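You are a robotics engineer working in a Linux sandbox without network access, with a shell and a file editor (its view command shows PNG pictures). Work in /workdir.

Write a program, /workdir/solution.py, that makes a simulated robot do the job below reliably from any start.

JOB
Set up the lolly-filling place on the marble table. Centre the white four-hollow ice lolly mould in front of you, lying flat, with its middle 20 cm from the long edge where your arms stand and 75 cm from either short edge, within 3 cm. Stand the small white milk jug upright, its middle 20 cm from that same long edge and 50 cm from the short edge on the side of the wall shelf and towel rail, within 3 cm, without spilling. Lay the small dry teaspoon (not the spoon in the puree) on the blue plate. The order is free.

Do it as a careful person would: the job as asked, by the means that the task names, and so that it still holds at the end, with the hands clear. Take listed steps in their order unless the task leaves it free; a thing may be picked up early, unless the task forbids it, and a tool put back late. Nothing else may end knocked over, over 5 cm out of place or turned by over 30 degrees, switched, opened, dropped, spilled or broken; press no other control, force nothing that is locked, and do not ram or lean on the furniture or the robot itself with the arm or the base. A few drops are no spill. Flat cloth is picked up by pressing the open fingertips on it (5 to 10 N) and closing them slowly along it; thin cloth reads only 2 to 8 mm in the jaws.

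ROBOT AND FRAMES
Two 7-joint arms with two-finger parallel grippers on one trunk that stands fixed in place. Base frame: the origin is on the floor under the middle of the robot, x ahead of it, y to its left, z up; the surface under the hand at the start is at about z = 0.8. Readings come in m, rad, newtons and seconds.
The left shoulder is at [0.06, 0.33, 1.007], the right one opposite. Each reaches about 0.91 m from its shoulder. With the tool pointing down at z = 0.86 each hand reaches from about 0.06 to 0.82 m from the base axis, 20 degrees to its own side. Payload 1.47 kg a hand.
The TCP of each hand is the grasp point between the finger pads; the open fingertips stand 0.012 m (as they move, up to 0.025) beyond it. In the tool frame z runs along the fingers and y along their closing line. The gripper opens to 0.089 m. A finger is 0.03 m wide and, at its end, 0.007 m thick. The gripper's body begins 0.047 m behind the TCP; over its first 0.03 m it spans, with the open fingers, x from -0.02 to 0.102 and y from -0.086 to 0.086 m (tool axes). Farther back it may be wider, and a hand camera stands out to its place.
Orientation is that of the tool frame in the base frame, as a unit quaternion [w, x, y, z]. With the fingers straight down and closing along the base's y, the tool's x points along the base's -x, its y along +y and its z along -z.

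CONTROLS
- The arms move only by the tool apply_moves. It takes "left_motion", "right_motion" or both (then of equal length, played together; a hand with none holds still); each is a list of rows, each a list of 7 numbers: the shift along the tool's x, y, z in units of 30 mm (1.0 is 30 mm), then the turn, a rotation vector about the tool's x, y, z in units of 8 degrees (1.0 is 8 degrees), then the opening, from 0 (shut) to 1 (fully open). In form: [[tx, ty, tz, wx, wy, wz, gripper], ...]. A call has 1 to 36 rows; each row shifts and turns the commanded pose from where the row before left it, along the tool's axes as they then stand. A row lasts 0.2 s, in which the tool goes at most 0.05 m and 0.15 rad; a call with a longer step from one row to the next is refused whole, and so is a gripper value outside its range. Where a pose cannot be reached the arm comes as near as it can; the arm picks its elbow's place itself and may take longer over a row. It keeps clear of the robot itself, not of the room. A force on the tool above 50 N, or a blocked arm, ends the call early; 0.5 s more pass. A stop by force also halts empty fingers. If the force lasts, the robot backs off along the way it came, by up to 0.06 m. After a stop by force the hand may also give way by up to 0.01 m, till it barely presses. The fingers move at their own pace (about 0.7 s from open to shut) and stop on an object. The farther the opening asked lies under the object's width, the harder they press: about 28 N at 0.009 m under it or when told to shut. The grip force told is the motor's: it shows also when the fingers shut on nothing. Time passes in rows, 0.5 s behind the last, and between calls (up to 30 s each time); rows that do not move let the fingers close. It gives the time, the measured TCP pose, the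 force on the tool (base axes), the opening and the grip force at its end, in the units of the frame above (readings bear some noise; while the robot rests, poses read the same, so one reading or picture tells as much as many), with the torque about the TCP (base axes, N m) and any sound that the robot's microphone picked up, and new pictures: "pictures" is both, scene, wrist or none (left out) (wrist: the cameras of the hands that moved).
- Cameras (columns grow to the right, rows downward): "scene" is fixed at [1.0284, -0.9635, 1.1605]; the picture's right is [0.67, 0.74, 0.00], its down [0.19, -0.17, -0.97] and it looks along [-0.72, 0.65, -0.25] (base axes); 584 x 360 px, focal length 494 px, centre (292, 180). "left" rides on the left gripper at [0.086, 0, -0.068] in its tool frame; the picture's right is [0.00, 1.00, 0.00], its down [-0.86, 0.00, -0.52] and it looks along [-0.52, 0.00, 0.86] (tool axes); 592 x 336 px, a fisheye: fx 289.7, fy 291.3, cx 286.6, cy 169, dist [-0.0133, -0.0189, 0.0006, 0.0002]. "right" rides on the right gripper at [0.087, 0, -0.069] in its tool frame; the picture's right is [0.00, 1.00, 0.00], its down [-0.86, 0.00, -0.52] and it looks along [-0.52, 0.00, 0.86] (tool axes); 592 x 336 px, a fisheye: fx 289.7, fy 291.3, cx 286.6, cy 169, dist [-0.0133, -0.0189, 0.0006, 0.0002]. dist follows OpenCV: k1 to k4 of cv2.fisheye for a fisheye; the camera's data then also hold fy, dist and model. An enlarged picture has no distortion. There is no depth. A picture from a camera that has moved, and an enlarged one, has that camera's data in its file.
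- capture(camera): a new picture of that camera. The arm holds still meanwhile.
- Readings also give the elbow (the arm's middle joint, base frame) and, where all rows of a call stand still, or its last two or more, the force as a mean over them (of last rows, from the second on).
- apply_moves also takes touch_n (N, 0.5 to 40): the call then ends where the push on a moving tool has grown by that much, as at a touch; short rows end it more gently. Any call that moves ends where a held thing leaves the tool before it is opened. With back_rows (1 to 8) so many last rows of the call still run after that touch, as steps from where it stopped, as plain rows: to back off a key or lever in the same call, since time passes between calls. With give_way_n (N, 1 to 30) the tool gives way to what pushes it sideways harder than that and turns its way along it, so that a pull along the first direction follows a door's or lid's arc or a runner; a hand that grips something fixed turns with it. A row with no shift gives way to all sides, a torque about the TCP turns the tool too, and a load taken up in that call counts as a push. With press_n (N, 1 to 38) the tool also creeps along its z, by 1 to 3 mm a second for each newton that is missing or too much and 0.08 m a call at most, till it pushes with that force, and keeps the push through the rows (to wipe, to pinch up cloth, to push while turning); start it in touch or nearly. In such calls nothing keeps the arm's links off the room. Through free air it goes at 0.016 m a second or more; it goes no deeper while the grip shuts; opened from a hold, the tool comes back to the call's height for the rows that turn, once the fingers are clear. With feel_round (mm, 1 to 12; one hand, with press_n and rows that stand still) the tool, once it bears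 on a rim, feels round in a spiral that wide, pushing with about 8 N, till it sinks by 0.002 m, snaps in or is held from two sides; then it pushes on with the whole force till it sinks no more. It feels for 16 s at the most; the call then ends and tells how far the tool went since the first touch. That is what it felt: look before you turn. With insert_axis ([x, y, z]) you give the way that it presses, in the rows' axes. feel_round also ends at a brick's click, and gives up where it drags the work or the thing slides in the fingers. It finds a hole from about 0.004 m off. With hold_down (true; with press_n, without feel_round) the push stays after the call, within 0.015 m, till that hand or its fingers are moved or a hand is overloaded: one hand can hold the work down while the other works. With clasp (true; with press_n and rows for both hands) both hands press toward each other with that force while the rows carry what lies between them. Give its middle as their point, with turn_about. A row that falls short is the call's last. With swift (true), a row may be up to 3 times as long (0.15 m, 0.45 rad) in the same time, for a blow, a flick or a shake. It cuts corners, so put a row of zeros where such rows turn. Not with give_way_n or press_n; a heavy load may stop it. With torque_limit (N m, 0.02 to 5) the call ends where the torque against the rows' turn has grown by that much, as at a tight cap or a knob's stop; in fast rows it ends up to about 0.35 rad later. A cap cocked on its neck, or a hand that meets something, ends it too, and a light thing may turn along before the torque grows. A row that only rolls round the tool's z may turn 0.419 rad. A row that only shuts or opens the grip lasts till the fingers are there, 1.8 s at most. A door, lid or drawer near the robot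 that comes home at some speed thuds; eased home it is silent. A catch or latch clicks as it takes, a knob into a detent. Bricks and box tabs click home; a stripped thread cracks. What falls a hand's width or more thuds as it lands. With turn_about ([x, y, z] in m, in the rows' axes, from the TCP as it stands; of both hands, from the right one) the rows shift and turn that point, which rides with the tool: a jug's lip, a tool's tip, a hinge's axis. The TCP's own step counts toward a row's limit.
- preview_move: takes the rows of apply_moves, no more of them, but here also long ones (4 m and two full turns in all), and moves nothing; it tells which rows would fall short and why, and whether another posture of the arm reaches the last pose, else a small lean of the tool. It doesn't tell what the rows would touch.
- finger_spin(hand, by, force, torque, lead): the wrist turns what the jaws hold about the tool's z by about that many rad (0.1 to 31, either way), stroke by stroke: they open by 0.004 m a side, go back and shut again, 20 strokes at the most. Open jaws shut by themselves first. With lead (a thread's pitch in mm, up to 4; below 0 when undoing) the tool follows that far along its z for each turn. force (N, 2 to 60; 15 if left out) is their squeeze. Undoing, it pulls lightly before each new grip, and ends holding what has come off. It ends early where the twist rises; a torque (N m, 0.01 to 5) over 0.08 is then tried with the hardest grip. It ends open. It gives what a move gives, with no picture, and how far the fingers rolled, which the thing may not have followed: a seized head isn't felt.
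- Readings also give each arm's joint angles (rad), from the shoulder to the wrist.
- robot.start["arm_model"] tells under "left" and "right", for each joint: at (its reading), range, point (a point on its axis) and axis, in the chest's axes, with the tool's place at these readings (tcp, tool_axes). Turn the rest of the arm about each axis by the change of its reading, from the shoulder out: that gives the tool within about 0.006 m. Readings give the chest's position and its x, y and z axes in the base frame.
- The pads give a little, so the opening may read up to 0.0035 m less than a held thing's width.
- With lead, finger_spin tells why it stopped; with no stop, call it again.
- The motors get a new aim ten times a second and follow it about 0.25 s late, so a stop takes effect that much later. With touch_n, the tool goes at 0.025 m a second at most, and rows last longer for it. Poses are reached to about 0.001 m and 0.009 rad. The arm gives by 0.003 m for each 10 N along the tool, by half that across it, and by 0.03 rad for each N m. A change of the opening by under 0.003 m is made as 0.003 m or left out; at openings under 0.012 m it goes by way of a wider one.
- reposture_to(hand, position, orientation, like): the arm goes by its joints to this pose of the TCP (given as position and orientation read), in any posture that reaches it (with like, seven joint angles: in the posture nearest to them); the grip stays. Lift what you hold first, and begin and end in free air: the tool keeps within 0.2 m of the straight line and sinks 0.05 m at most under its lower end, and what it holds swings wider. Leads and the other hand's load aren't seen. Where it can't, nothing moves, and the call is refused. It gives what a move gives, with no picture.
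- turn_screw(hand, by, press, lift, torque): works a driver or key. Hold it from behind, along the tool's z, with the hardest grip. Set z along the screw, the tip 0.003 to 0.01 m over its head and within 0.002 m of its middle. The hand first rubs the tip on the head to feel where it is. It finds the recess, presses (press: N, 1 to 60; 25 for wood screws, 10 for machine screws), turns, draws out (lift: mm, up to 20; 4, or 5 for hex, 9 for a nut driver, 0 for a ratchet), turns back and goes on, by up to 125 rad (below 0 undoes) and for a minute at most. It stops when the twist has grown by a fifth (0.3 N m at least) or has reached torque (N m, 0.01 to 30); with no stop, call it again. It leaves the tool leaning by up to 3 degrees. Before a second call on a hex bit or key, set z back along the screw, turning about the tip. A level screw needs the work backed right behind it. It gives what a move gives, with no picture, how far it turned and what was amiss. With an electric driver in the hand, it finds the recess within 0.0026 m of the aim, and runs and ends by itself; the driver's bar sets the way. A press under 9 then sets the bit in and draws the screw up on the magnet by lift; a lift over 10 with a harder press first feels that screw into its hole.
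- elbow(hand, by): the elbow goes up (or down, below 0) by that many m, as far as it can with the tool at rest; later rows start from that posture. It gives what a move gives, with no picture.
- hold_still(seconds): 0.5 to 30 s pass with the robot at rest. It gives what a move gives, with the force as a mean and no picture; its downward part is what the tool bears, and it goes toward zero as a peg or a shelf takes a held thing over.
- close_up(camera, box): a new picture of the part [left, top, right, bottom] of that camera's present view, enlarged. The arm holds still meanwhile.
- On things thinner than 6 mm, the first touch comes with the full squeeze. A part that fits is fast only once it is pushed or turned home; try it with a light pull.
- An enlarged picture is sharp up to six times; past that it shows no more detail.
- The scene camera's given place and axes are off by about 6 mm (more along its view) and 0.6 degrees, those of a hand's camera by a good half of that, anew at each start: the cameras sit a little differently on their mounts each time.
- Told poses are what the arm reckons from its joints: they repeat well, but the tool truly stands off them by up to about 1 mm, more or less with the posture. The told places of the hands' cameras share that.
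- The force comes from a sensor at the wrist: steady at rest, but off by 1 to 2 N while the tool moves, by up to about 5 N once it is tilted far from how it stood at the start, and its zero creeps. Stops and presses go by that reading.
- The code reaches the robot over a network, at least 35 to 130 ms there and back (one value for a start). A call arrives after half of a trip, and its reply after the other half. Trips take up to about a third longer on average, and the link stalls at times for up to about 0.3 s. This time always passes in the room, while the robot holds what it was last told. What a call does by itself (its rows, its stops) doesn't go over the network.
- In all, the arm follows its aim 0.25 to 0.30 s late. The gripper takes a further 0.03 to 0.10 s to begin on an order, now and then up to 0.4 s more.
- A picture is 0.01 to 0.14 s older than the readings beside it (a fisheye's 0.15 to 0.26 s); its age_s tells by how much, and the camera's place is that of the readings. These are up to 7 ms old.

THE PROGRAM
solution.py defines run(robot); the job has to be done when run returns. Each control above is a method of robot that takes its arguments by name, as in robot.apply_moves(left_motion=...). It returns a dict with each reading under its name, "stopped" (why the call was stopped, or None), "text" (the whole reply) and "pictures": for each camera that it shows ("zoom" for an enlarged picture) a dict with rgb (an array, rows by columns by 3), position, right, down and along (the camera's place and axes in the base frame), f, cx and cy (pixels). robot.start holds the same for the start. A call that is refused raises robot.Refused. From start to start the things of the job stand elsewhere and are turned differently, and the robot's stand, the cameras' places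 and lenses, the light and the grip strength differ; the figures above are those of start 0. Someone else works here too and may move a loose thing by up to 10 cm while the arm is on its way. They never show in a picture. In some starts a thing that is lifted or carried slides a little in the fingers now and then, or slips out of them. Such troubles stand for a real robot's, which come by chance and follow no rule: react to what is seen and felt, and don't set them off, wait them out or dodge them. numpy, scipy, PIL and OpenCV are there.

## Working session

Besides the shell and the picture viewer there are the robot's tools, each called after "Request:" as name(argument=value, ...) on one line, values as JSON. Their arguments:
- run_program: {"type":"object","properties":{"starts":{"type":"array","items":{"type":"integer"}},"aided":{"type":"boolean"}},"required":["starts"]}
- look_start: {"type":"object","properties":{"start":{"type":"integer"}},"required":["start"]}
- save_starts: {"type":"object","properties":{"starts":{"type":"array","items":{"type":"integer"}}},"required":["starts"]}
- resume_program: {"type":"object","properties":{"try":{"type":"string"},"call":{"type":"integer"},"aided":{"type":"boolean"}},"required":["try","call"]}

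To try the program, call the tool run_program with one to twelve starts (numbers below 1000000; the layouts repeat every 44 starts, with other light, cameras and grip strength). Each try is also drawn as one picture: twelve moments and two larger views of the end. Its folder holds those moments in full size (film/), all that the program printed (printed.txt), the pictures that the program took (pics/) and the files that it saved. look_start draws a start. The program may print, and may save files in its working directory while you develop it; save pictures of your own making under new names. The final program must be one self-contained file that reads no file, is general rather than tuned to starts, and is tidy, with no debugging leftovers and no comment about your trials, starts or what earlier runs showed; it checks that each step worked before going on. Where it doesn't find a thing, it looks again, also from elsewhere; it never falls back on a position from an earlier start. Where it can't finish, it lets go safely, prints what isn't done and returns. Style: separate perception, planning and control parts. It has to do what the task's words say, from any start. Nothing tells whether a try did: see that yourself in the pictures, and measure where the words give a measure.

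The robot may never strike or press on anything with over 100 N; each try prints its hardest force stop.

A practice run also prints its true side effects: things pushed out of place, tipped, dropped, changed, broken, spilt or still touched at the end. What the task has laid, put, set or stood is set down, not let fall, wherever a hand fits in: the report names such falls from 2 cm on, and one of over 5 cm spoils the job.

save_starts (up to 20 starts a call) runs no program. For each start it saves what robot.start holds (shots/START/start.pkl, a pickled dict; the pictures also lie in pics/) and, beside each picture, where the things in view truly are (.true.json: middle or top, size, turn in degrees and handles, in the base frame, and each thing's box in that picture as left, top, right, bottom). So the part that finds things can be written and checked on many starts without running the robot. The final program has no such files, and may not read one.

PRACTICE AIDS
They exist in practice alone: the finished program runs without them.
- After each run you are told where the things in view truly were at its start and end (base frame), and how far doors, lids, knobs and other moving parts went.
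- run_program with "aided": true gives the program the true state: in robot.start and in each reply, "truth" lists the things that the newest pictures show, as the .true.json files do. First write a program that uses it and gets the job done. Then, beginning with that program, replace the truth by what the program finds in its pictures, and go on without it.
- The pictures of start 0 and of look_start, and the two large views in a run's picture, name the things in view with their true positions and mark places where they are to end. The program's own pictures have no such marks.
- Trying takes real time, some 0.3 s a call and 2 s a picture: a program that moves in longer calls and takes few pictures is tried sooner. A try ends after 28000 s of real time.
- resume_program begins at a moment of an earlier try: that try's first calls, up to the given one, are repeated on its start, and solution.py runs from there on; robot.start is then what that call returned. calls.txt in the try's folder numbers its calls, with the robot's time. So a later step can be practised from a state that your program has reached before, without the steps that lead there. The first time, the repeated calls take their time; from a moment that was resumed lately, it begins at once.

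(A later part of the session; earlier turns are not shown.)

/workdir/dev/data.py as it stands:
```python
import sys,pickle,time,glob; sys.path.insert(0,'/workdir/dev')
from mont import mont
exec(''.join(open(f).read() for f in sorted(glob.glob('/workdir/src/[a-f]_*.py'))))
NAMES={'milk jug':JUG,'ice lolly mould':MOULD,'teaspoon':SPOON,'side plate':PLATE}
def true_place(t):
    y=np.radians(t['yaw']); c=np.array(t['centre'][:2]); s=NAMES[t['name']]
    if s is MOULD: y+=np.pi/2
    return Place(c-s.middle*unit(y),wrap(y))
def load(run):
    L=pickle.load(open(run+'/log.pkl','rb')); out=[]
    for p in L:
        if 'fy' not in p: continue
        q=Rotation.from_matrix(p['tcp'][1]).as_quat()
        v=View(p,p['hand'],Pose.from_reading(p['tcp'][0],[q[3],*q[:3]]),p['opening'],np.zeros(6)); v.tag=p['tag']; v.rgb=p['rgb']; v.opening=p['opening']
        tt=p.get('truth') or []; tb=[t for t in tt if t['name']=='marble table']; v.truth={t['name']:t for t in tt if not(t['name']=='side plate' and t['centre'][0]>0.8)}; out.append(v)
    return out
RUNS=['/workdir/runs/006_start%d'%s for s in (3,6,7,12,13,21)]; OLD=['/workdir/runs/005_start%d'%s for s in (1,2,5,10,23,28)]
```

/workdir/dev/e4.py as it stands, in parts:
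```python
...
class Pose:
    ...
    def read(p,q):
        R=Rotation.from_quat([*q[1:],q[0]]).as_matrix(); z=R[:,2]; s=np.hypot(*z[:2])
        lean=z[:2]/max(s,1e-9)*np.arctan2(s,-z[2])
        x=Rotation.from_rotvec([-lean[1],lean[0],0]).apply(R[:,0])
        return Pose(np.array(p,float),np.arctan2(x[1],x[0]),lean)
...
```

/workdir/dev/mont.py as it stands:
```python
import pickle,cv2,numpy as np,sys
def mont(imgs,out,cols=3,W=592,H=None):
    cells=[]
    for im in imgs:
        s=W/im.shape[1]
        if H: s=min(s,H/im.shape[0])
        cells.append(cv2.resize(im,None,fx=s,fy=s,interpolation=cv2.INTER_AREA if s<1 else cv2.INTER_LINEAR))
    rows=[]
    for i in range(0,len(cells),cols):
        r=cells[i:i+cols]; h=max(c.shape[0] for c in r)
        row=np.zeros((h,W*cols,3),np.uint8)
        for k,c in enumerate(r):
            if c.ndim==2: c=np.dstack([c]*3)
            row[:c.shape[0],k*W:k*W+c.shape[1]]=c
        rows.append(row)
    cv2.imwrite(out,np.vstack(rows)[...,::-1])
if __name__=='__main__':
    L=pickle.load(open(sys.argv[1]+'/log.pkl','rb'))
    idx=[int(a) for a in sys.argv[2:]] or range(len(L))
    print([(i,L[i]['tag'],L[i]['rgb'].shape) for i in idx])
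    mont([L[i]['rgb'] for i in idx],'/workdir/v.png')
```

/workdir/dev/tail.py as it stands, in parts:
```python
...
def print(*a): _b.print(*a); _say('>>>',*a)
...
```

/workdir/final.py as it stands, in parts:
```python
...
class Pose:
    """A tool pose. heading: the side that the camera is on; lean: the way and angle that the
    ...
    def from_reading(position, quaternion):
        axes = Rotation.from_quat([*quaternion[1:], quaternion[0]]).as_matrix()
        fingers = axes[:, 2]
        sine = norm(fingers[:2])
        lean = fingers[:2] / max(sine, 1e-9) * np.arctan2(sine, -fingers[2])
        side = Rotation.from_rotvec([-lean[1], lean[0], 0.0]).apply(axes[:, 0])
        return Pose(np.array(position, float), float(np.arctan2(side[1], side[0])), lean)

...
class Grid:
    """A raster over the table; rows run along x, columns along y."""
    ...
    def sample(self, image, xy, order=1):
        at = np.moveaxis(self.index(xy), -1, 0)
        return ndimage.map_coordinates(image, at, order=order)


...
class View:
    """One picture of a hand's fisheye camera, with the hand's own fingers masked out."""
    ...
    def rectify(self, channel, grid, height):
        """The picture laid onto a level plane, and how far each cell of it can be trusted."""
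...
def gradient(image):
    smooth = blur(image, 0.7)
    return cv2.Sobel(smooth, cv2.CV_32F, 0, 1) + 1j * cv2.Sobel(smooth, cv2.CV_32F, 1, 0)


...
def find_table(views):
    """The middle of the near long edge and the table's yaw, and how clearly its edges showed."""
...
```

```bash
cd /workdir; python3 - <<'E'
import sys,glob,cv2; sys.path.insert(0,'dev')
from mont import mont
f=sorted(glob.glob('runs/009_start10/pics/*.png')); print(len(f))
mont([cv2.imread(x)[...,::-1] for x in f if 'scene' not in x][2:14],'v.png',3,520)
E
cat runs/009_start10/pics/$(ls runs/009_start10/pics | grep json | sed -n 5p); head -8 runs/009_start10/calls.txt | cut -c1-250
```

```text
27
{"position": [0.4202, -0.1201, 1.3012], "right": [0.0009, -1.0, 0.0003], "down": [-0.9811, -0.0008, 0.1934], "along": [-0.1934, -0.0004, -0.9811], "f": 289.7, "cx": 286.6, "cy": 169.0, "fy": 291.3, "dist": [-0.0133, -0.0189, 0.0006, 0.0002], "model": "fisheye", "age_s": 0.202}1 7.2 s apply_moves
2 11.6 s apply_moves
3 11.6 s capture
4 16.2 s apply_moves
5 16.3 s capture
6 18.7 s apply_moves
7 18.7 s capture
8 21.7 s apply_moves
```

View /workdir/v.png

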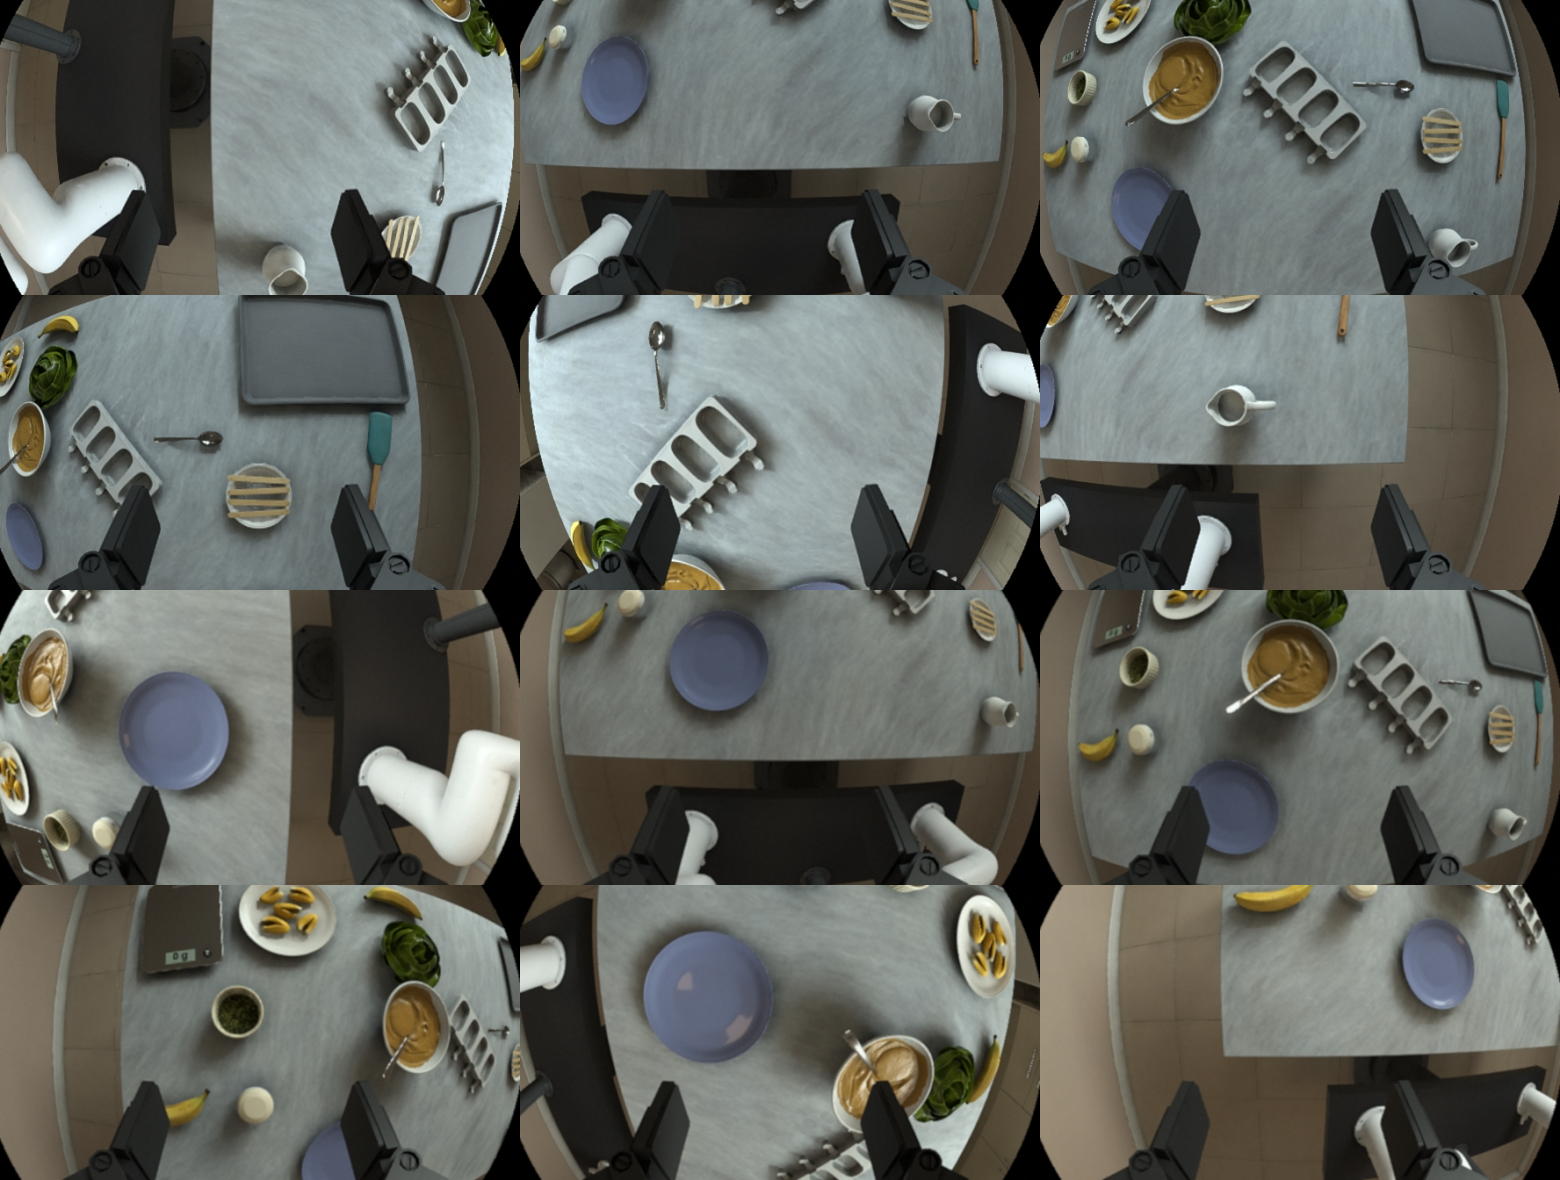

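```bash
cd /workdir; cat > dev/pics.py <<'E'
exec(open('/workdir/dev/data.py').read())
import json,os,re
np.set_printoptions(suppress=True,precision=4)
def load_pics(run):
    out=[]; op={}; opens=[]
    if os.path.exists(run+'/trace.txt'):
        for l in open(run+'/trace.txt'):
            m=re.match(r'(left|right) to .*\] ([\d.]+) q7',l)
            if m: op[m[1]]=float(m[2])
            m=re.match(r'  look \d+ (\w+)',l)
            if m: opens.append(op[m[1]])
    for k,f in enumerate([f for f in sorted(glob.glob(run+'/pics/*.json')) if not os.path.basename(f).startswith('000')]):
        p=json.load(open(f)); p['rgb']=cv2.imread(f[:-4]+'png')[...,::-1].copy(); side='left' if 'left' in f else 'right'
        C=np.array([p[k] for k in ('right','down','along')]).T; T=np.array([[0,1,0],[-0.857,0,-0.515],[-0.515,0,0.857]]).T
        R=Rotation.from_matrix(C@np.linalg.inv(T)); q=R.as_quat()
        v=View(p,side,Pose.from_reading(np.array(p['position'])-R.apply([0.0865,0,-0.0685]),[q[3],*q[:3]]),opens[k] if k<len(opens) else 0.089,np.zeros(6)); v.rgb=p['rgb']; out.append(v)
    return out
E
cat > dev/t11.py <<'E'
exec(open('/workdir/dev/pics.py').read())
for run in sorted(glob.glob('/workdir/runs/009*')):
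    V=load_pics(run); print(run,find_table(V[:12]))
E
python3 dev/t11.py; grep -h -A2 -B1 'force on the tool changed' runs/004_start0/printed.txt | cut -c1-200 | head -30
```

```text
/workdir/runs/009_start0 (Place(xy=array([ 0.184, -0.05 ]), yaw=np.float64(0.0)), 0.2905131965875626)
/workdir/runs/009_start10 (Place(xy=array([ 0.2762, -0.0473]), yaw=np.float64(0.0052566230967865096)), 0.039979191450771626)
/workdir/runs/009_start12 (Place(xy=array([0.1735, 0.0019]), yaw=np.float64(0.003812506907929854)), 0.5017470774762978)
/workdir/runs/009_start2 (Place(xy=array([0.276, 0.102]), yaw=np.float64(-2.0365067185946543e-05)), 0.8041097705765646)
/workdir/runs/009_start21 (Place(xy=array([0.276, 0.102]), yaw=np.float64(-4.7685413583890295e-05)), 0.7512338159384224)
/workdir/runs/009_start23 (Place(xy=array([0.228, 0.154]), yaw=np.float64(7.699537624477065e-05)), 0.3186501226086359)
   MOVED jug held milk jug [0.3, -0.468, 0.863] -> [0.381, -0.311, 0.864] -90.0 0
right to [ 0.38  -0.291  0.883] err [-0.0003  0.0004  0.0045] 0.003 st 0.275 stopped in row 15 (right hand): the force on the tool changed by as much as was asked; the commanded pose now lies on the r
grip 0.089 0.0888 0.1 [0.5, -0.1, -0.5] [0.01, 0.08, 0.0] None
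right to [ 0.38  -0.291  1.017] err [ 0.0005 -0.0006  0.0002] 0.006 st 0.356 None [0.2, 0.2, -0.5] 0.0888 0.0 [-0.852, -0.763, 0.724, 2.356, 0.478, 1.431, 1.211] 76.8
--
   MOVED mould held ice lolly mould [0.604, -0.121, 0.822] -> [0.37, -0.05, 0.825] -90.0 0
right to [ 0.389 -0.05   0.827] err [0.0005 0.0005 0.0062] 0.005 st 0.362 stopped in row 13 (right hand): the force on the tool changed by as much as was asked; the commanded pose now lies on the row'
grip 0.04 0.0399 0.1 [0.7, 0.0, 0.1] [-0.01, 0.1, 0.0] None
right to [ 0.389 -0.05   0.961] err [-0.0006 -0.0002  0.0003] 0.007 st 0.409 None [0.4, 0.0, -0.6] 0.0399 0.1 [-1.393, 0.225, 2.155, 2.187, -0.209, 1.086, 0.878] 107.2
--
right to [ 0.65  -0.297  0.846] err [-0.0001  0.0001 -0.    ] 0.003 st 0.522 None [0.5, 0.2, -0.3] 0.0261 0.0 [-0.716, 0.822, 1.023, 1.63, -0.759, 1.134, -1.066] 114.5
right to [ 0.65  -0.297  0.821] err [ 0.0009 -0.0002  0.0044] 0.003 st 0.519 stopped in row 20 (right hand): the force on the tool changed by as much as was asked; the commanded pose now lies on the r
right to [ 0.651 -0.297  0.827] err [-0.0004  0.     -0.0002] 0.0 st 0.52 None [0.5, 0.2, -0.4] 0.0261 0.0 [-0.712, 0.857, 1.012, 1.641, -0.796, 1.108, -1.047] 120.7
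grip 0.0 0.0069 27.6 [0.5, 0.2, -0.1] [-0.02, 0.08, 0.01] None
--
right to [ 0.55  -0.     0.839] err [ 0.0008 -0.0003  0.0001] 0.008 st 0.52 None [0.6, -0.3, -0.7] 0.0 22.2 [-0.176, 0.833, 1.012, 1.632, -0.761, 1.124, -0.531] 131.0
right to [ 0.55  -0.     0.823] err [-0.0007 -0.0005  0.0015] 0.003 st 0.518 stopped in row 14 (right hand): the force on the tool changed by as much as was asked; the commanded pose now lies on the r
grip 0.026 0.0255 0.1 [1.7, -0.3, 1.7] [0.03, 0.08, -0.01] None
right to [ 0.549 -0.     0.955] err [-0.0009 -0.0005 -0.0006] 0.005 st 0.55 None [0.3, 0.1, -0.4] 0.0261 0.1 [-0.202, 0.693, 1.119, 1.504, -0.634, 1.337, -0.604] 139.3
--
left to [ 0.606 -0.179  0.845] err [-0.0006 -0.0005 -0.0004] 0.006 st 0.6 None [0.8, -0.1, 0.2] 0.0261 0.0 [0.368, 1.004, 0.66, 1.143, -0.7, 0.88, -0.496] 155.2
left to [ 0.606 -0.179  0.82 ] err [0.0007 0.     0.0113] 0.006 st 0.598 stopped in row 14 (left hand): the force on the tool changed by as much as was asked; the commanded pose now lies on the row's 
left to [ 0.607 -0.179  0.833] err [ 0.0001  0.0002 -0.0001] 0.003 st 0.599 None [0.7, 0.2, -0.2] 0.0261 0.0 [0.367, 1.014, 0.648, 1.157, -0.709, 0.846, -0.489] 160.2
grip 0.0 0.0 23.1 [0.2, -0.2, 2.4] [-0.03, 0.13, -0.03] None
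```

```bash
cd /workdir; cat > dev/t11.py <<'E'
exec(open('/workdir/dev/pics.py').read())
TB={0:(0.6,-0.05),2:(0.7,0.1),10:(0.7,-0.05),12:(0.6,0),21:(0.7,0.1),23:(0.65,0.15),3:(0.6,0.05)}
import matplotlib
E
cat > dev/t11.py <<'E'
exec(open('/workdir/dev/pics.py').read())
np.set_printoptions(precision=2,linewidth=200)
TB={0:(0.6,-0.05),2:(0.7,0.1),10:(0.7,-0.05),12:(0.6,0),21:(0.7,0.1),23:(0.65,0.15),3:(0.6,0.05)}
ims=[]
for run in sorted(glob.glob('/workdir/runs/009*')):
    V=load_pics(run)[:12]; tb=np.array(TB[int(run.split('start')[1])]); print(run)
    g=Grid(tb-[0.55,0.9],tb+[0.3,0.9],0.004)
    for ch in ('grey','warm'):
        tot=0;W=0
        for v in V:
            im,w=v.rectify(ch,g,0); s=gradient(im); tot=tot+w*s; W=W+w
        S=tot/np.maximum(W,0.1); ims.append((np.clip(np.abs(S)*300,0,255)).astype(np.uint8)[::-1,::-1])
        d=np.arange(-0.016,0.017,0.004); al=np.linspace(-0.72,0.72,70); ac=np.linspace(-0.39,0.18,30)
        print(' ',ch,'near',np.array([g.sample(S,tb+np.c_[0*al-0.42+e,al]).real.mean() for e in d]),'R',np.array([g.sample(S,tb+np.c_[ac,0*ac-0.75+e]).imag.mean() for e in d]),'L',-np.array([g.sample(S,tb+np.c_[ac,0*ac+0.75-e]).imag.mean() for e in d]))
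mont(ims,'v.png',4,400)
E
python3 dev/t11.py
```

```text
/workdir/runs/009_start0
  grey near [-0.12  0.02  0.31  1.01  2.03  2.4   1.6   0.58  0.1 ] R [-0.04 -0.02  0.02  0.22  0.69  1.14  1.07  0.61  0.23] L [-0.11 -0.13 -0.14 -0.07  0.17  0.4   0.39  0.24  0.11]
  warm near [ 0.01 -0.01 -0.07 -0.21 -0.38 -0.41 -0.27 -0.11 -0.02] R [ 0.02  0.01 -0.05 -0.19 -0.4  -0.53 -0.45 -0.26 -0.11] L [ 0.01  0.02 -0.01 -0.13 -0.31 -0.39 -0.3  -0.17 -0.08]
/workdir/runs/009_start10
  grey near [0.23 0.79 1.51 1.68 1.2  0.62 0.25 0.07 0.01] R [-0.03 -0.02 -0.02  0.02  0.25  0.8   1.24  1.01  0.46] L [-0.07 -0.08 -0.09 -0.08  0.03  0.24  0.33  0.23  0.09]
  warm near [-0.06 -0.24 -0.45 -0.52 -0.4  -0.24 -0.11 -0.04 -0.01] R [ 0.02  0.02 -0.01 -0.09 -0.27 -0.5  -0.57 -0.43 -0.22] L [-0.01 -0.   -0.01 -0.07 -0.22 -0.35 -0.32 -0.19 -0.08]
/workdir/runs/009_start12
  grey near [0.48 1.29 2.08 1.98 1.12 0.41 0.11 0.03 0.01] R [0.03 0.03 0.07 0.26 0.65 0.96 0.87 0.5  0.19] L [ 0.03  0.03  0.14  0.31  0.33  0.15 -0.   -0.05 -0.06]
  warm near [-0.15 -0.31 -0.42 -0.39 -0.25 -0.11 -0.03 -0.01 -0.  ] R [-0.02 -0.05 -0.13 -0.29 -0.48 -0.56 -0.45 -0.27 -0.13] L [-0.07 -0.13 -0.26 -0.35 -0.29 -0.14 -0.02  0.03  0.04]
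/workdir/runs/009_start2
  grey near [0.3  0.7  1.45 1.9  1.36 0.5  0.09 0.02 0.01] R [ 0.04  0.07  0.23  0.67  1.13  1.01  0.46  0.08 -0.02] L [-0.03  0.05  0.24  0.54  0.63  0.35  0.04 -0.06 -0.06]
  warm near [-0.04 -0.21 -0.5  -0.64 -0.48 -0.21 -0.06 -0.01 -0.  ] R [-0.05 -0.1  -0.23 -0.41 -0.54 -0.48 -0.28 -0.11 -0.03] L [-0.05 -0.13 -0.3  -0.47 -0.47 -0.3  -0.11 -0.    0.05]
/workdir/runs/009_start21
  grey near [0.38 0.86 1.6  1.83 1.14 0.35 0.05 0.01 0.02] R [ 0.03  0.06  0.2   0.57  1.02  1.08  0.63  0.17 -0.01] L [-0.04 -0.03  0.09  0.36  0.62  0.52  0.17 -0.04 -0.07]
  warm near [-0.08 -0.31 -0.58 -0.62 -0.39 -0.14 -0.03 -0.   -0.  ] R [-0.04 -0.09 -0.19 -0.37 -0.54 -0.55 -0.36 -0.15 -0.04] L [-0.02 -0.06 -0.18 -0.37 -0.5  -0.42 -0.22 -0.06  0.01]
/workdir/runs/009_start23
  grey near [0.59 0.83 1.27 1.44 1.15 0.76 0.45 0.2  0.05] R [-0.02  0.01  0.07  0.16  0.26  0.43  0.7   0.83  0.66] L [-0.01 -0.01  0.01  0.11  0.37  0.61  0.56  0.29  0.07]
  warm near [-0.08 -0.29 -0.5  -0.53 -0.36 -0.18 -0.07 -0.02 -0.  ] R [-0.01 -0.03 -0.05 -0.08 -0.16 -0.32 -0.48 -0.49 -0.36] L [ 0.01 -0.   -0.05 -0.17 -0.35 -0.46 -0.4  -0.25 -0.1 ]
```

View /workdir/v.png

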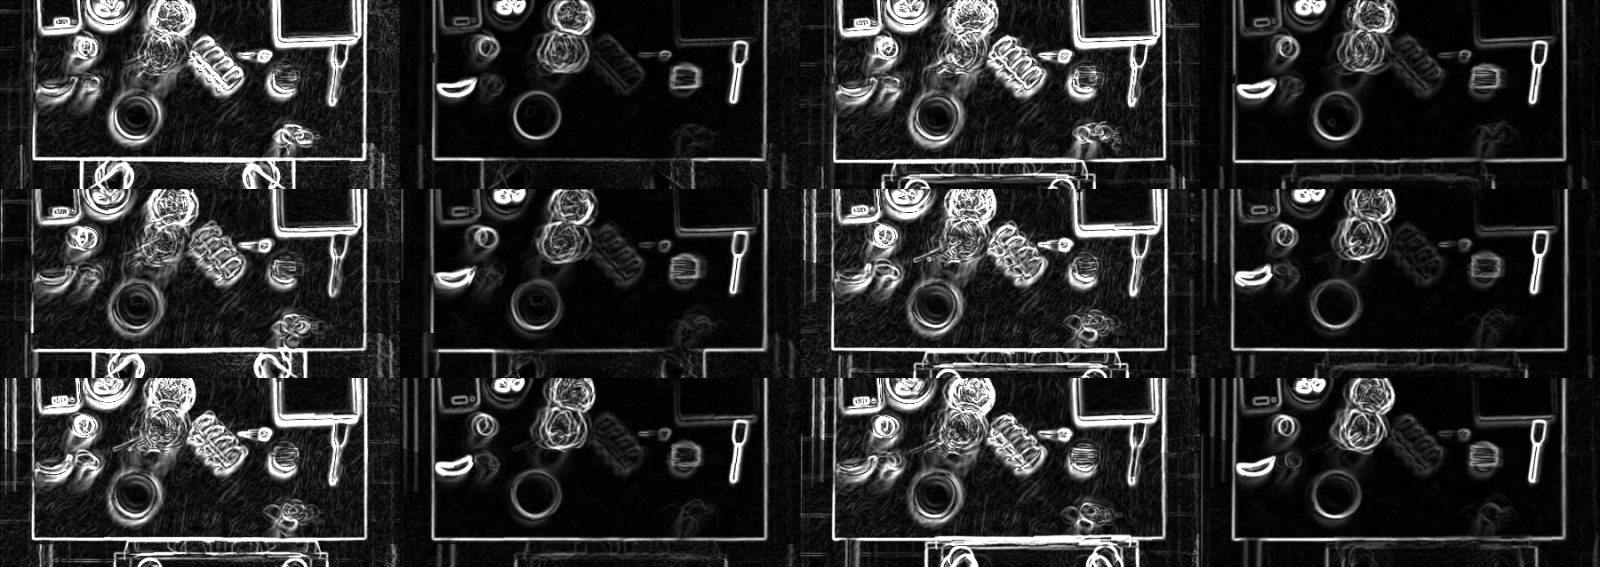

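```bash
cd /workdir && ls && wc -l src/* && cat dev/build.sh && cat src/a_head.py src/d_map.py
```

```text
dev
final.py
m_a.png
m_b.png
pics
runs
shots
solution.py
src
start0
summ.py
summ2.py
v.png
  115 src/a_head.py
  101 src/b_shapes.py
  209 src/c_perc.py
   68 src/d_map.py
   92 src/e_scene.py
  299 src/f_plan.py
  161 src/g_control.py
  163 src/h_job.py
 1208 total
cd /workdir; cat src/[a-h]_*.py > final.py; cp final.py solution.py; for f in "$@"; do cat dev/$f.py >> solution.py; done; python3 -c "import ast;ast.parse(open('solution.py').read())"; wc -l solution.py
"""Set up the lolly-filling place: centre the mould, stand the jug, lay the teaspoon on the plate.

Parts: geometry and the things' shapes, perception (hand cameras), planning (grasps and routes),
control (arm moves and grips), and the job that ties them together.
Units are metres, radians and newtons, in the base frame; a "height" counts from the table top.
"""
import itertools
from collections import Counter
from dataclasses import dataclass, field, replace

import cv2
import numpy as np
from scipy import fft, ndimage, optimize, sparse
from scipy.sparse.csgraph import dijkstra
from scipy.spatial.transform import Rotation

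# ======================================================================================
# Geometry
# ======================================================================================

TABLE_Z = 0.80
TABLE_LENGTH = 1.50
WORK_DEPTH = 0.80   # how far from the near edge the table is mapped
SIDES = {"right": -1, "left": 1}


def wrap(angle):
    return (angle + np.pi) % (2 * np.pi) - np.pi


def unit(angle):
    return np.array([np.cos(angle), np.sin(angle)])


def turned(points, angle):
    """Plane points or vectors, turned about the origin."""
    c, s = np.cos(angle), np.sin(angle)
    return np.asarray(points) @ np.array([[c, s], [-s, c]])


def norm(vector):
    return float(np.linalg.norm(vector))


def fingertip_reach(opening):
    """How far the fingertips stand beyond the TCP; the fingers swing on a parallelogram."""
    return np.sqrt(0.055 ** 2 - (opening / 2 - 0.009) ** 2) - 0.030


@dataclass(frozen=True)
class Place:
    """Where a thing lies on the table: its origin and the direction of its own x axis."""
    xy: np.ndarray
    yaw: float

    def point(self, local):
        return self.xy + turned(local, self.yaw)

    def local(self, xy):
        return turned(xy - self.xy, -self.yaw)

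    def agrees(self, other, along, across, turn):
        x, y = self.local(other.xy)
        return abs(x) < along and abs(y) < across and abs(wrap(other.yaw - self.yaw)) < turn


@dataclass(frozen=True)
class Pose:
    """A tool pose. heading: the side that the camera is on; lean: the way and angle that the
    fingers point off the vertical."""
    p: np.ndarray
    heading: float
    lean: np.ndarray = field(default_factory=lambda: np.zeros(2))

    @property
    def axes(self):
        tilt = Rotation.from_rotvec([self.lean[1], -self.lean[0], 0.0]).as_matrix()
        c, s = unit(self.heading)
        return tilt @ np.array([[c, s, 0.0], [s, -c, 0.0], [0.0, 0.0, -1.0]])

    @staticmethod
    def from_reading(position, quaternion):
        axes = Rotation.from_quat([*quaternion[1:], quaternion[0]]).as_matrix()
        fingers = axes[:, 2]
        sine = norm(fingers[:2])
        lean = fingers[:2] / max(sine, 1e-9) * np.arctan2(sine, -fingers[2])
        side = Rotation.from_rotvec([-lean[1], lean[0], 0.0]).apply(axes[:, 0])
        return Pose(np.array(position, float), float(np.arctan2(side[1], side[0])), lean)

    def raised(self, by):
        return replace(self, p=self.p + [0.0, 0.0, by])

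    def carried(self, source, target):
        """The pose that this one becomes when a held thing goes from one place to another."""
        turn = target.yaw - source.yaw
        xy = target.xy + turned(self.p[:2] - source.xy, turn)
        return Pose(np.r_[xy, self.p[2]], self.heading + turn, turned(self.lean, turn))


class Grid:
    """A raster over the table; rows run along x, columns along y."""

    def __init__(self, low, high, cell):
        self.low, self.cell = np.array(low, float), cell
        steps = [np.arange(a, b, cell, dtype=np.float32) for a, b in zip(low, high)]
        self.xy = np.stack(np.meshgrid(*steps, indexing="ij"), -1)
        self.shape = self.xy.shape[:2]

    def index(self, xy):
        return (np.asarray(xy) - self.low) / self.cell

    def sample(self, image, xy, order=1):
        at = np.moveaxis(self.index(xy), -1, 0)
        return ndimage.map_coordinates(image, at, order=order)


def find_table(views):
    """The middle of the near long edge and the table's yaw, and how clearly its edges showed."""
    grid = Grid((-0.1, -1.2), (1.1, 1.2), 0.004)
    total, trust = np.zeros(grid.shape, np.complex64), np.zeros(grid.shape, np.float32)
    for view in views:
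        (grey, weight), (warm, _) = (view.rectify(channel, grid, 0.0) for channel in ("grey", "warm"))
        slope = gradient(grey - 2 * warm)
        total += weight * slope / np.sqrt(np.abs(slope) ** 2 + 1)
        trust += weight
    inward = total / np.maximum(trust, 0.1)
    along, across = np.linspace(-0.49, 0.49, 75) * TABLE_LENGTH, np.linspace(0.03, 0.6, 30)
    edges = [(np.c_[0 * along, along], 1)] + [
        (np.c_[across, 0 * across + side * TABLE_LENGTH / 2], -1j * side) for side in (-1, 1)]

    def clarity(image, xy, yaw):
        return [(grid.sample(image, xy[..., None, :] + turned(points, yaw))
                 * np.conj(normal * np.exp(1j * yaw))).real.mean(-1) for points, normal in edges]

    soft = blur(inward, 1.5)
    middles = Grid((0.05, -0.35), (0.5, 0.35), 0.01).xy.reshape(-1, 2)
    yaws = np.radians(np.arange(-15, 16))
    scores = np.array([sum(clarity(soft, middles, yaw)) for yaw in yaws])
    k, cell = np.unravel_index(scores.argmax(), scores.shape)
    first = np.r_[middles[cell], yaws[k]]
    fit = optimize.minimize(lambda v: -sum(clarity(inward, v[:2], v[2])), first, method="Nelder-Mead",
                            options={"initial_simplex": np.vstack([first, first + 0.004 * np.eye(3)])}).x
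    return Place(fit[:2], fit[2]), float(min(clarity(inward, fit[:2], fit[2])))


def measure_heights(views, grid, on_table):
    """How high things stand over each cell. Each view's edges are put at the lowest level at
    which the other views agree with them; edges that several views put at one spot count."""
    levels = np.arange(0.0, 0.16, 0.005)
    best = np.zeros((len(views), *grid.shape), np.float32)
    best_level = np.zeros((len(views), *grid.shape), int)

    def along_rays(view, height):
        foot = view.position[:2]
        return foot + (grid.xy - foot) * (1 - height / (view.position[2] - TABLE_Z)).astype(np.float32)

    for k, height in enumerate(levels):
        slopes, weights = [], []
        for view in views:
            image, weight = view.rectify("grey", grid, height)
            slope = gradient(image)
            grain = 4 * np.median(np.abs(slope[weight > 0.05])) if weight.max() > 0.1 else 1.0
            slopes.append(weight * slope / np.sqrt(np.abs(slope) ** 2 + grain ** 2))
            weights.append(weight)
        total, trust = sum(slopes), sum(weights)
        for n, view in enumerate(views):
            others = (total - slopes[n]) / (trust - weights[n] + 0.3)
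            agreement = blur((slopes[n] * np.conj(others)).real / np.maximum(weights[n], 0.3), 1.5)
            at = grid.index(along_rays(view, height))[..., ::-1].astype(np.float32)
            agreement = cv2.remap(agreement, at, None, cv2.INTER_LINEAR) * (1 - 1.5 * height)
            best_level[n][agreement > best[n]] = k
            best[n] = np.maximum(best[n], agreement)

    votes = np.zeros((len(levels), *grid.shape), np.float32)
    for n, view in enumerate(views):
        sure = (best[n] > 0.2) & on_table
        spots = along_rays(view, levels[best_level[n]][..., None])[sure]
        cells = np.clip(np.rint(grid.index(spots)).astype(int), 0, np.array(grid.shape) - 1)
        own = np.zeros(votes.shape, bool)
        own[best_level[n][sure], cells[:, 0], cells[:, 1]] = True
        votes += ndimage.binary_dilation(own)
    solid = ndimage.uniform_filter(votes, (1, 3, 3)) > 1.6
    return ndimage.median_filter(np.where(solid, levels[:, None, None] - levels[1], 0.0).max(0).clip(0), 3)
```

```bash
cd /workdir && cat src/b_shapes.py src/c_perc.py
```

```text
# ======================================================================================
# The things' shapes
# ======================================================================================

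def curve(corners, height, weight=1.0):
    """An edge that a camera sees from above: (height, points, normal angles, weights)."""
    corners = np.array(corners, float)
    run = np.r_[0, np.cumsum(np.linalg.norm(np.diff(corners, axis=0), axis=1))]
    at = np.linspace(0, run[-1], int(run[-1] / 0.0015) + 2)
    points = np.stack([np.interp(at, run, corners[:, k]) for k in (0, 1)], 1)
    step = np.diff(points, axis=0)
    return (height, (points[1:] + points[:-1]) / 2, np.arctan2(step[:, 0], -step[:, 1]),
            np.full(len(step), weight))


def mirrored(half):
    """The closed outline of a shape that is symmetric about its x axis."""
    half = np.array(half, float)
    return np.vstack([half, half[::-1] * [1, -1], half[:1]])


def ellipse(centre, a, b):
    return centre + unit(np.linspace(0, 2 * np.pi, 73)).T * [a, b]


def box_points(x0, x1, y0, y1, step=0.008):
    xs, ys = (np.linspace(a, b, int(np.ceil((b - a) / step)) + 1) for a, b in ((x0, x1), (y0, y1)))
    return np.array(list(itertools.product(xs, ys)))


def disc_points(radius):
    inner = box_points(-radius, radius, -radius, radius)
    return np.vstack([inner[np.hypot(*inner.T) < radius], ellipse((0, 0), radius, radius)[::2]])


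@dataclass(frozen=True, eq=False)
class Shape:
    """What is known of a thing, in its own frame. Each is symmetric about its x axis."""
    name: str
    edges: list             # curves that it is recognised by
    footprint: np.ndarray   # points that it covers
    height: float
    middle: float = 0.0           # x of the middle of its outline
    channels: tuple = ("grey",)   # the picture channels that show its edges
    tint: float = 0.0             # how much bluer it is than the marble
    round: bool = False

    @property
    def radius(self):
        return float(np.hypot(*self.footprint.T).max())


def mould_shape():
    """Origin in the middle of the block, x along the hollows and away from the stick tabs."""
    hollow = mirrored([(0.044, 0.003), (0.042, 0.010), (0.037, 0.0155), (0.030, 0.0188),
                       (0.015, 0.021), (0.0, 0.022), (-0.020, 0.0226), (-0.030, 0.0218),
                       (-0.037, 0.0185), (-0.0405, 0.012), (-0.0415, 0.003)])
    outline = [(0.048, 0.0), (0.048, 0.110), (0.046, 0.116), (0.040, 0.118), (-0.040, 0.118),
               (-0.046, 0.116), (-0.048, 0.110)]
    for y in (0.09, 0.03):
        outline += [(-0.048, y + 0.01), (-0.0437, y + 0.009), (-0.0437, y - 0.009), (-0.048, y - 0.01)]
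    edges = [curve(mirrored(outline), 0.026)]
    for y in (-0.09, -0.03, 0.03, 0.09):
        edges += [curve(hollow + [0, y], 0.026), curve(ellipse((-0.076, y), 0.007, 0.0075), 0.020, 2)]
    footprint = np.vstack([box_points(-0.049, 0.049, -0.12, 0.12), box_points(-0.085, -0.055, -0.098, 0.098)])
    return Shape("mould", edges, footprint, 0.026, middle=-0.020)


def jug_shape():
    """Origin on the body's axis, x toward the handle."""
    angles = np.radians(np.arange(-180, 181, 5))
    radius = np.interp(np.abs(angles), np.radians([0, 135, 157, 170, 180]), [0.031, 0.031, 0.0328, 0.0365, 0.0386])
    edges = [curve((unit(angles) * (radius - wall)).T, 0.099, weight) for wall, weight in ((0, 1), (0.0035, 0.6))]
    for y in (-0.0058, 0.0058):
        edges += [curve([(0.036, y), (0.060, y)], 0.082, 1.5), curve([(0.060, y), (0.072, y)], 0.070, 1.5)]
    footprint = np.vstack([disc_points(0.038), box_points(0.04, 0.077, -0.006, 0.006)])
    return Shape("jug", edges, footprint, 0.10, middle=0.019)


def spoon_shape():
    """Origin half way along, x toward the bowl."""
    edges = [curve(ellipse((0.048, 0), 0.022, 0.0143), 0.011, 1.5)]
    for side in (-1, 1):
        edges += [curve([(0.025, 0.0028 * side), (0.015, 0.0018 * side), (-0.015, 0.0033 * side)], 0.011),
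                  curve([(-0.015, 0.0033 * side), (-0.060, 0.0046 * side), (-0.067, 0.004 * side),
                         (-0.070, 0.0)], 0.004),
                  curve([(0.018, 0.013 * side), (-0.070, 0.014 * side)], 0.004, -0.5),
                  curve([(-0.078, 0.004 * side), (-0.110, 0.004 * side)], 0.004, -1.0),
                  curve([(0.078, 0.004 * side), (0.110, 0.004 * side)], 0.004, -1.0)]
    footprint = np.vstack([box_points(-0.07, 0.02, -0.004, 0.004), box_points(0.028, 0.07, -0.014, 0.014)])
    return Shape("teaspoon", edges, footprint, 0.014, channels=("grey", "blue"))


def plate_shape():
    edges = [curve(ellipse((0, 0), 0.099, 0.099), 0.019)]
    return Shape("plate", edges, disc_points(0.1), 0.02, channels=("blue",), tint=0.2, round=True)


MOULD, JUG, SPOON, PLATE = mould_shape(), jug_shape(), spoon_shape(), plate_shape()


# ======================================================================================
# Perception
# ======================================================================================

def blur(image, sigma):
    if np.iscomplexobj(image):
        return blur(image.real, sigma) + 1j * blur(image.imag, sigma)
    return cv2.GaussianBlur(np.ascontiguousarray(image, np.float32), (0, 0), sigma)


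class View:
    """One picture of a hand's fisheye camera, with the hand's own fingers masked out."""

    def __init__(self, picture, side, pose, opening, mount):
        self.side = side
        self.told_position = np.array(picture["position"])
        self.told_axes = np.array([picture[k] for k in ("right", "down", "along")])
        self.correct(mount)
        self.focal = np.array([picture["f"], picture["fy"]], np.float32)
        self.centre = np.array([picture["cx"], picture["cy"]], np.float32)
        self.distortion = [float(k) for k in picture["dist"]]
        log = np.log(picture["rgb"].astype(np.float32) + 12)
        red, green, blue = np.moveaxis(log, -1, 0)
        self.channels = {"grey": log.mean(-1), "blue": blur(blue - (red + green) / 2, 0.8),
                         "warm": blur(red - blue, 0.8)}
        self.usable = self._usable_pixels(pose, opening)

    def correct(self, mount):
        """Allow for the camera's shift and turn on its mount, both in its own axes."""
        self.position = (self.told_position + mount[:3] @ self.told_axes).astype(np.float32)
        self.axes = (Rotation.from_rotvec(mount[3:]).as_matrix().T @ self.told_axes).astype(np.float32)

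    def project(self, points):
        local = (np.asarray(points, np.float32) - self.position) @ self.axes.T
        radius = np.hypot(local[..., 0], local[..., 1]) + 1e-9
        angle = np.arctan2(radius, local[..., 2])
        k, square = self.distortion, angle * angle
        bent = angle * (1 + square * (k[0] + square * (k[1] + square * (k[2] + square * k[3]))))
        return local[..., :2] * (bent / radius)[..., None] * self.focal + self.centre

    def values(self, channel, xy, height):
        """The channel's values at those of the points that the picture shows."""
        pixels = self.project(np.c_[xy, np.full(len(xy), TABLE_Z + height)])[None]
        shown = cv2.remap(self.usable, pixels, None, cv2.INTER_NEAREST) > 0
        return cv2.remap(self.channels[channel], pixels, None, cv2.INTER_LINEAR)[shown]

    def _usable_pixels(self, pose, opening):
        rows, columns = self.channels["grey"].shape
        mask = np.zeros((rows, columns), np.uint8)
        cv2.circle(mask, tuple(int(c) for c in self.centre), int(0.98 * self.focal[0]), 1, -1)
        mask[:2] = mask[-2:] = mask[:, :2] = mask[:, -2:] = 0
        half, tip = opening / 2, fingertip_reach(opening)
        for sign in (-1, 1):
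            finger = [(x, sign * y, z) for x in (-0.018, 0.018) for y, z in (
                (half - 0.003, tip + 0.003), (half + 0.011, tip + 0.003),
                (half - 0.003, tip - 0.06), (half + 0.024, tip - 0.05))]
            links = [(x, sign * y, z) for x in (-0.02, 0.021) for y, z in (
                (half, tip - 0.045), (half + 0.030, tip - 0.045), (0.0, -0.06), (half + 0.035, -0.07))]
            for part in (finger, links):
                pixels = self.project(pose.p + np.array(part) @ pose.axes.T)
                cv2.fillConvexPoly(mask, cv2.convexHull(pixels.astype(np.int32)), 0)
        return mask.astype(np.float32)

    def rectify(self, channel, grid, height):
        """The picture laid onto a level plane, and how far each cell of it can be trusted."""
        points = np.dstack([grid.xy, np.full(grid.shape, TABLE_Z + height, np.float32)])
        pixels = self.project(points)
        image = cv2.remap(self.channels[channel], pixels, None, cv2.INTER_LINEAR, borderMode=cv2.BORDER_REPLICATE)
        usable = cv2.erode(cv2.remap(self.usable, pixels, None, cv2.INTER_NEAREST), np.ones((5, 5), np.uint8))
        ray = points - self.position
        pixel_size = (ray * ray).sum(-1) / (np.abs(ray[..., 2]) * self.focal[0] + 1e-6)
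        return image, usable / (1 + (pixel_size / max(0.003, grid.cell)) ** 4)


def gradient(image):
    smooth = blur(image, 0.7)
    return cv2.Sobel(smooth, cv2.CV_32F, 0, 1) + 1j * cv2.Sobel(smooth, cv2.CV_32F, 1, 0)


def edge_field(views, channels, grid, height):
    """Edges at one height, averaged over the views, as complex numbers with twice the normal's
    angle (light-to-dark and dark-to-light count alike); and which cells were seen."""
    total, trust = np.zeros(grid.shape, np.complex64), np.zeros(grid.shape, np.float32)
    for view, channel in itertools.product(views, channels):
        image, weight = view.rectify(channel, grid, height)
        if weight.max() < 0.1:
            continue
        slope = gradient(image)
        if channel == "grey":
            slope = slope - blur(slope, 2.5)
        size = np.abs(slope)
        grain = 4 * np.median(size[weight > 0.05]) + 1e-3
        total += weight * slope ** 2 / (size ** 2 + grain ** 2)
        trust += weight
    return total / np.maximum(trust, 0.1), np.minimum(trust / 0.1, 1)


class Matcher:
    """Fits a shape's edges to what some views show of a part of the table."""

    def __init__(self, shape, views, grid, floor=0.0):
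        self.shape, self.grid = shape, grid
        self.layers = []
        for height in sorted({edge[0] for edge in shape.edges}):
            points, normals, weights = (np.concatenate([e[k] for e in shape.edges if e[0] == height]) for k in (1, 2, 3))
            edges, seen = edge_field(views, shape.channels, grid, height + floor)
            self.layers.append((points, weights * np.exp(-2j * normals), np.maximum(weights, 0), edges, seen))
        self.weight = sum(layer[2].sum() for layer in self.layers)

    def _fraction(self, found, seen):
        return found / np.maximum(seen, 0.7 * self.weight)

    def score(self, place):
        found = visible = 0.0
        for points, template, wanted, edges, seen in self.layers:
            at = place.point(points)
            found += (self.grid.sample(edges, at) * template * np.exp(-2j * place.yaw)).real.sum()
            visible += self.grid.sample(seen, at) @ wanted
        return float(self._fraction(found, visible))

    def scan(self):
        """The best score and yaw for each cell, from correlations at all yaws."""
        size = [fft.next_fast_len(n) for n in self.grid.shape]
        spectra = [(fft.fft2(blur(edges, 0.8), size), fft.fft2(seen, size)) for *_, edges, seen in self.layers]
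        best, best_yaw = np.full(size, -1.0), np.zeros(size)
        for yaw in [0.0] if self.shape.round else np.radians(np.arange(0, 360, 4)):
            found = visible = 0
            for (points, template, wanted, _, _), (edges, seen) in zip(self.layers, spectra):
                kernel, cover = np.zeros(size, np.complex64), np.zeros(size, np.float32)
                at = tuple(np.rint(-turned(points, yaw) / self.grid.cell).astype(int).T)
                np.add.at(kernel, at, template * np.exp(-2j * yaw))
                np.add.at(cover, at, wanted)
                found, visible = found + edges * fft.fft2(kernel), visible + seen * fft.fft2(cover)
            score = self._fraction(fft.ifft2(found).real, fft.ifft2(visible).real)
            best_yaw[score > best] = yaw
            best = np.maximum(best, score)
        rows, columns = self.grid.shape
        return best[:rows, :columns], best_yaw[:rows, :columns]

    def refine(self, place):
        def as_place(v):
            return Place(place.xy + v[:2] * 0.002, wrap(place.yaw + v[2] * 0.03))
        fit = optimize.minimize(lambda v: -self.score(as_place(v)), np.zeros(3), method="Nelder-Mead",
                                options={"initial_simplex": np.vstack([np.zeros(3), np.eye(3)]),
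                                         "xatol": 0.05, "fatol": 1e-3})
        return -fit.fun, as_place(fit.x)

    def candidates(self, allowed, count=4):
        """The best few (score, place) among the allowed cells, best first."""
        score, yaws = self.scan()
        score = np.where(allowed, score, -1.0)
        found = []
        for _ in range(count):
            cell = np.unravel_index(score.argmax(), score.shape)
            xy = self.grid.xy[cell].astype(float)
            found.append(max((self.refine(Place(xy, yaws[cell] + flip)) for flip in (0, np.pi)), key=lambda c: c[0]))
            score[np.linalg.norm(self.grid.xy - xy, axis=-1) < 0.02] = -1.0
        return sorted(found, key=lambda c: -c[0])


def veining(view, grid, sigma):
    """The marble's pattern in a view, and a weight that leaves out things and their shadows."""
    image, weight = view.rectify("grey", grid, 0.0)
    size = np.abs(gradient(image))
    strong = size > 5 * np.median(size[weight > 0.05])
    weight = weight * (cv2.dilate(strong.astype(np.uint8), np.ones((7, 7), np.uint8)) == 0)
    bare = (weight > 0.02).astype(np.float32)
    fine, coarse = (blur(image * bare, s) / (blur(bare, s) + 1e-3) for s in (sigma, 3 * sigma))
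    return fine - coarse, weight * cv2.erode(bare, np.ones((5, 5), np.uint8))


def pattern_shift(view, xy, slope):
    """How the pattern's value at these cells changes with each of the six mount errors."""
    ray = np.c_[xy, np.full(len(xy), TABLE_Z)] - view.position
    pull = np.c_[slope.real, slope.imag, -(slope.real * ray[:, 0] + slope.imag * ray[:, 1]) / ray[:, 2]]
    return np.c_[pull @ view.axes.T, np.cross(ray, pull) @ view.axes.T]


def calibrate_mounts(views, grid, on_table):
    """Each hand camera's mount error: the one that makes the marble's pattern agree in all views."""
    sides = list(SIDES)
    mounts = np.zeros(12)
    prior = np.tile([0.004] * 3 + [0.007] * 3, 2) ** -2.0
    for sigma in (2.5, 2.5, 2.5, 1.5, 1.5, 1.0, 1.0, 1.0):
        patterns = [veining(view, grid, sigma) for view in views]
        normal, pull, spread, count = np.zeros((12, 12)), np.zeros(12), 0.0, 0.0
        for i, j in itertools.combinations(range(len(views)), 2):
            weight = patterns[i][1] * patterns[j][1] * on_table
            both = weight > 0.1
            if both.sum() < 500:
                continue
            slope = gradient((patterns[i][0] + patterns[j][0]) / 2)[both] / (8 * grid.cell)
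            misfit = (patterns[i][0] - patterns[j][0])[both]
            weight = weight[both] / (1 + (misfit / (2 * np.median(np.abs(misfit)))) ** 2)
            change = np.zeros((len(misfit), 12))
            for k, sign in ((i, 1), (j, -1)):
                first = 6 * sides.index(views[k].side)
                change[:, first:first + 6] += sign * pattern_shift(views[k], grid.xy[both], slope)
            normal += change.T @ (change * weight[:, None])
            pull += change.T @ (misfit * weight)
            spread += weight @ misfit ** 2
            count += weight.sum()
        noise = 200 * spread / count
        mounts += np.linalg.solve(normal / noise + np.diag(prior), pull / noise - prior * mounts)
        for view in views:
            view.correct(mounts.reshape(2, 6)[sides.index(view.side)])
    return dict(zip(sides, mounts.reshape(2, 6)))
```

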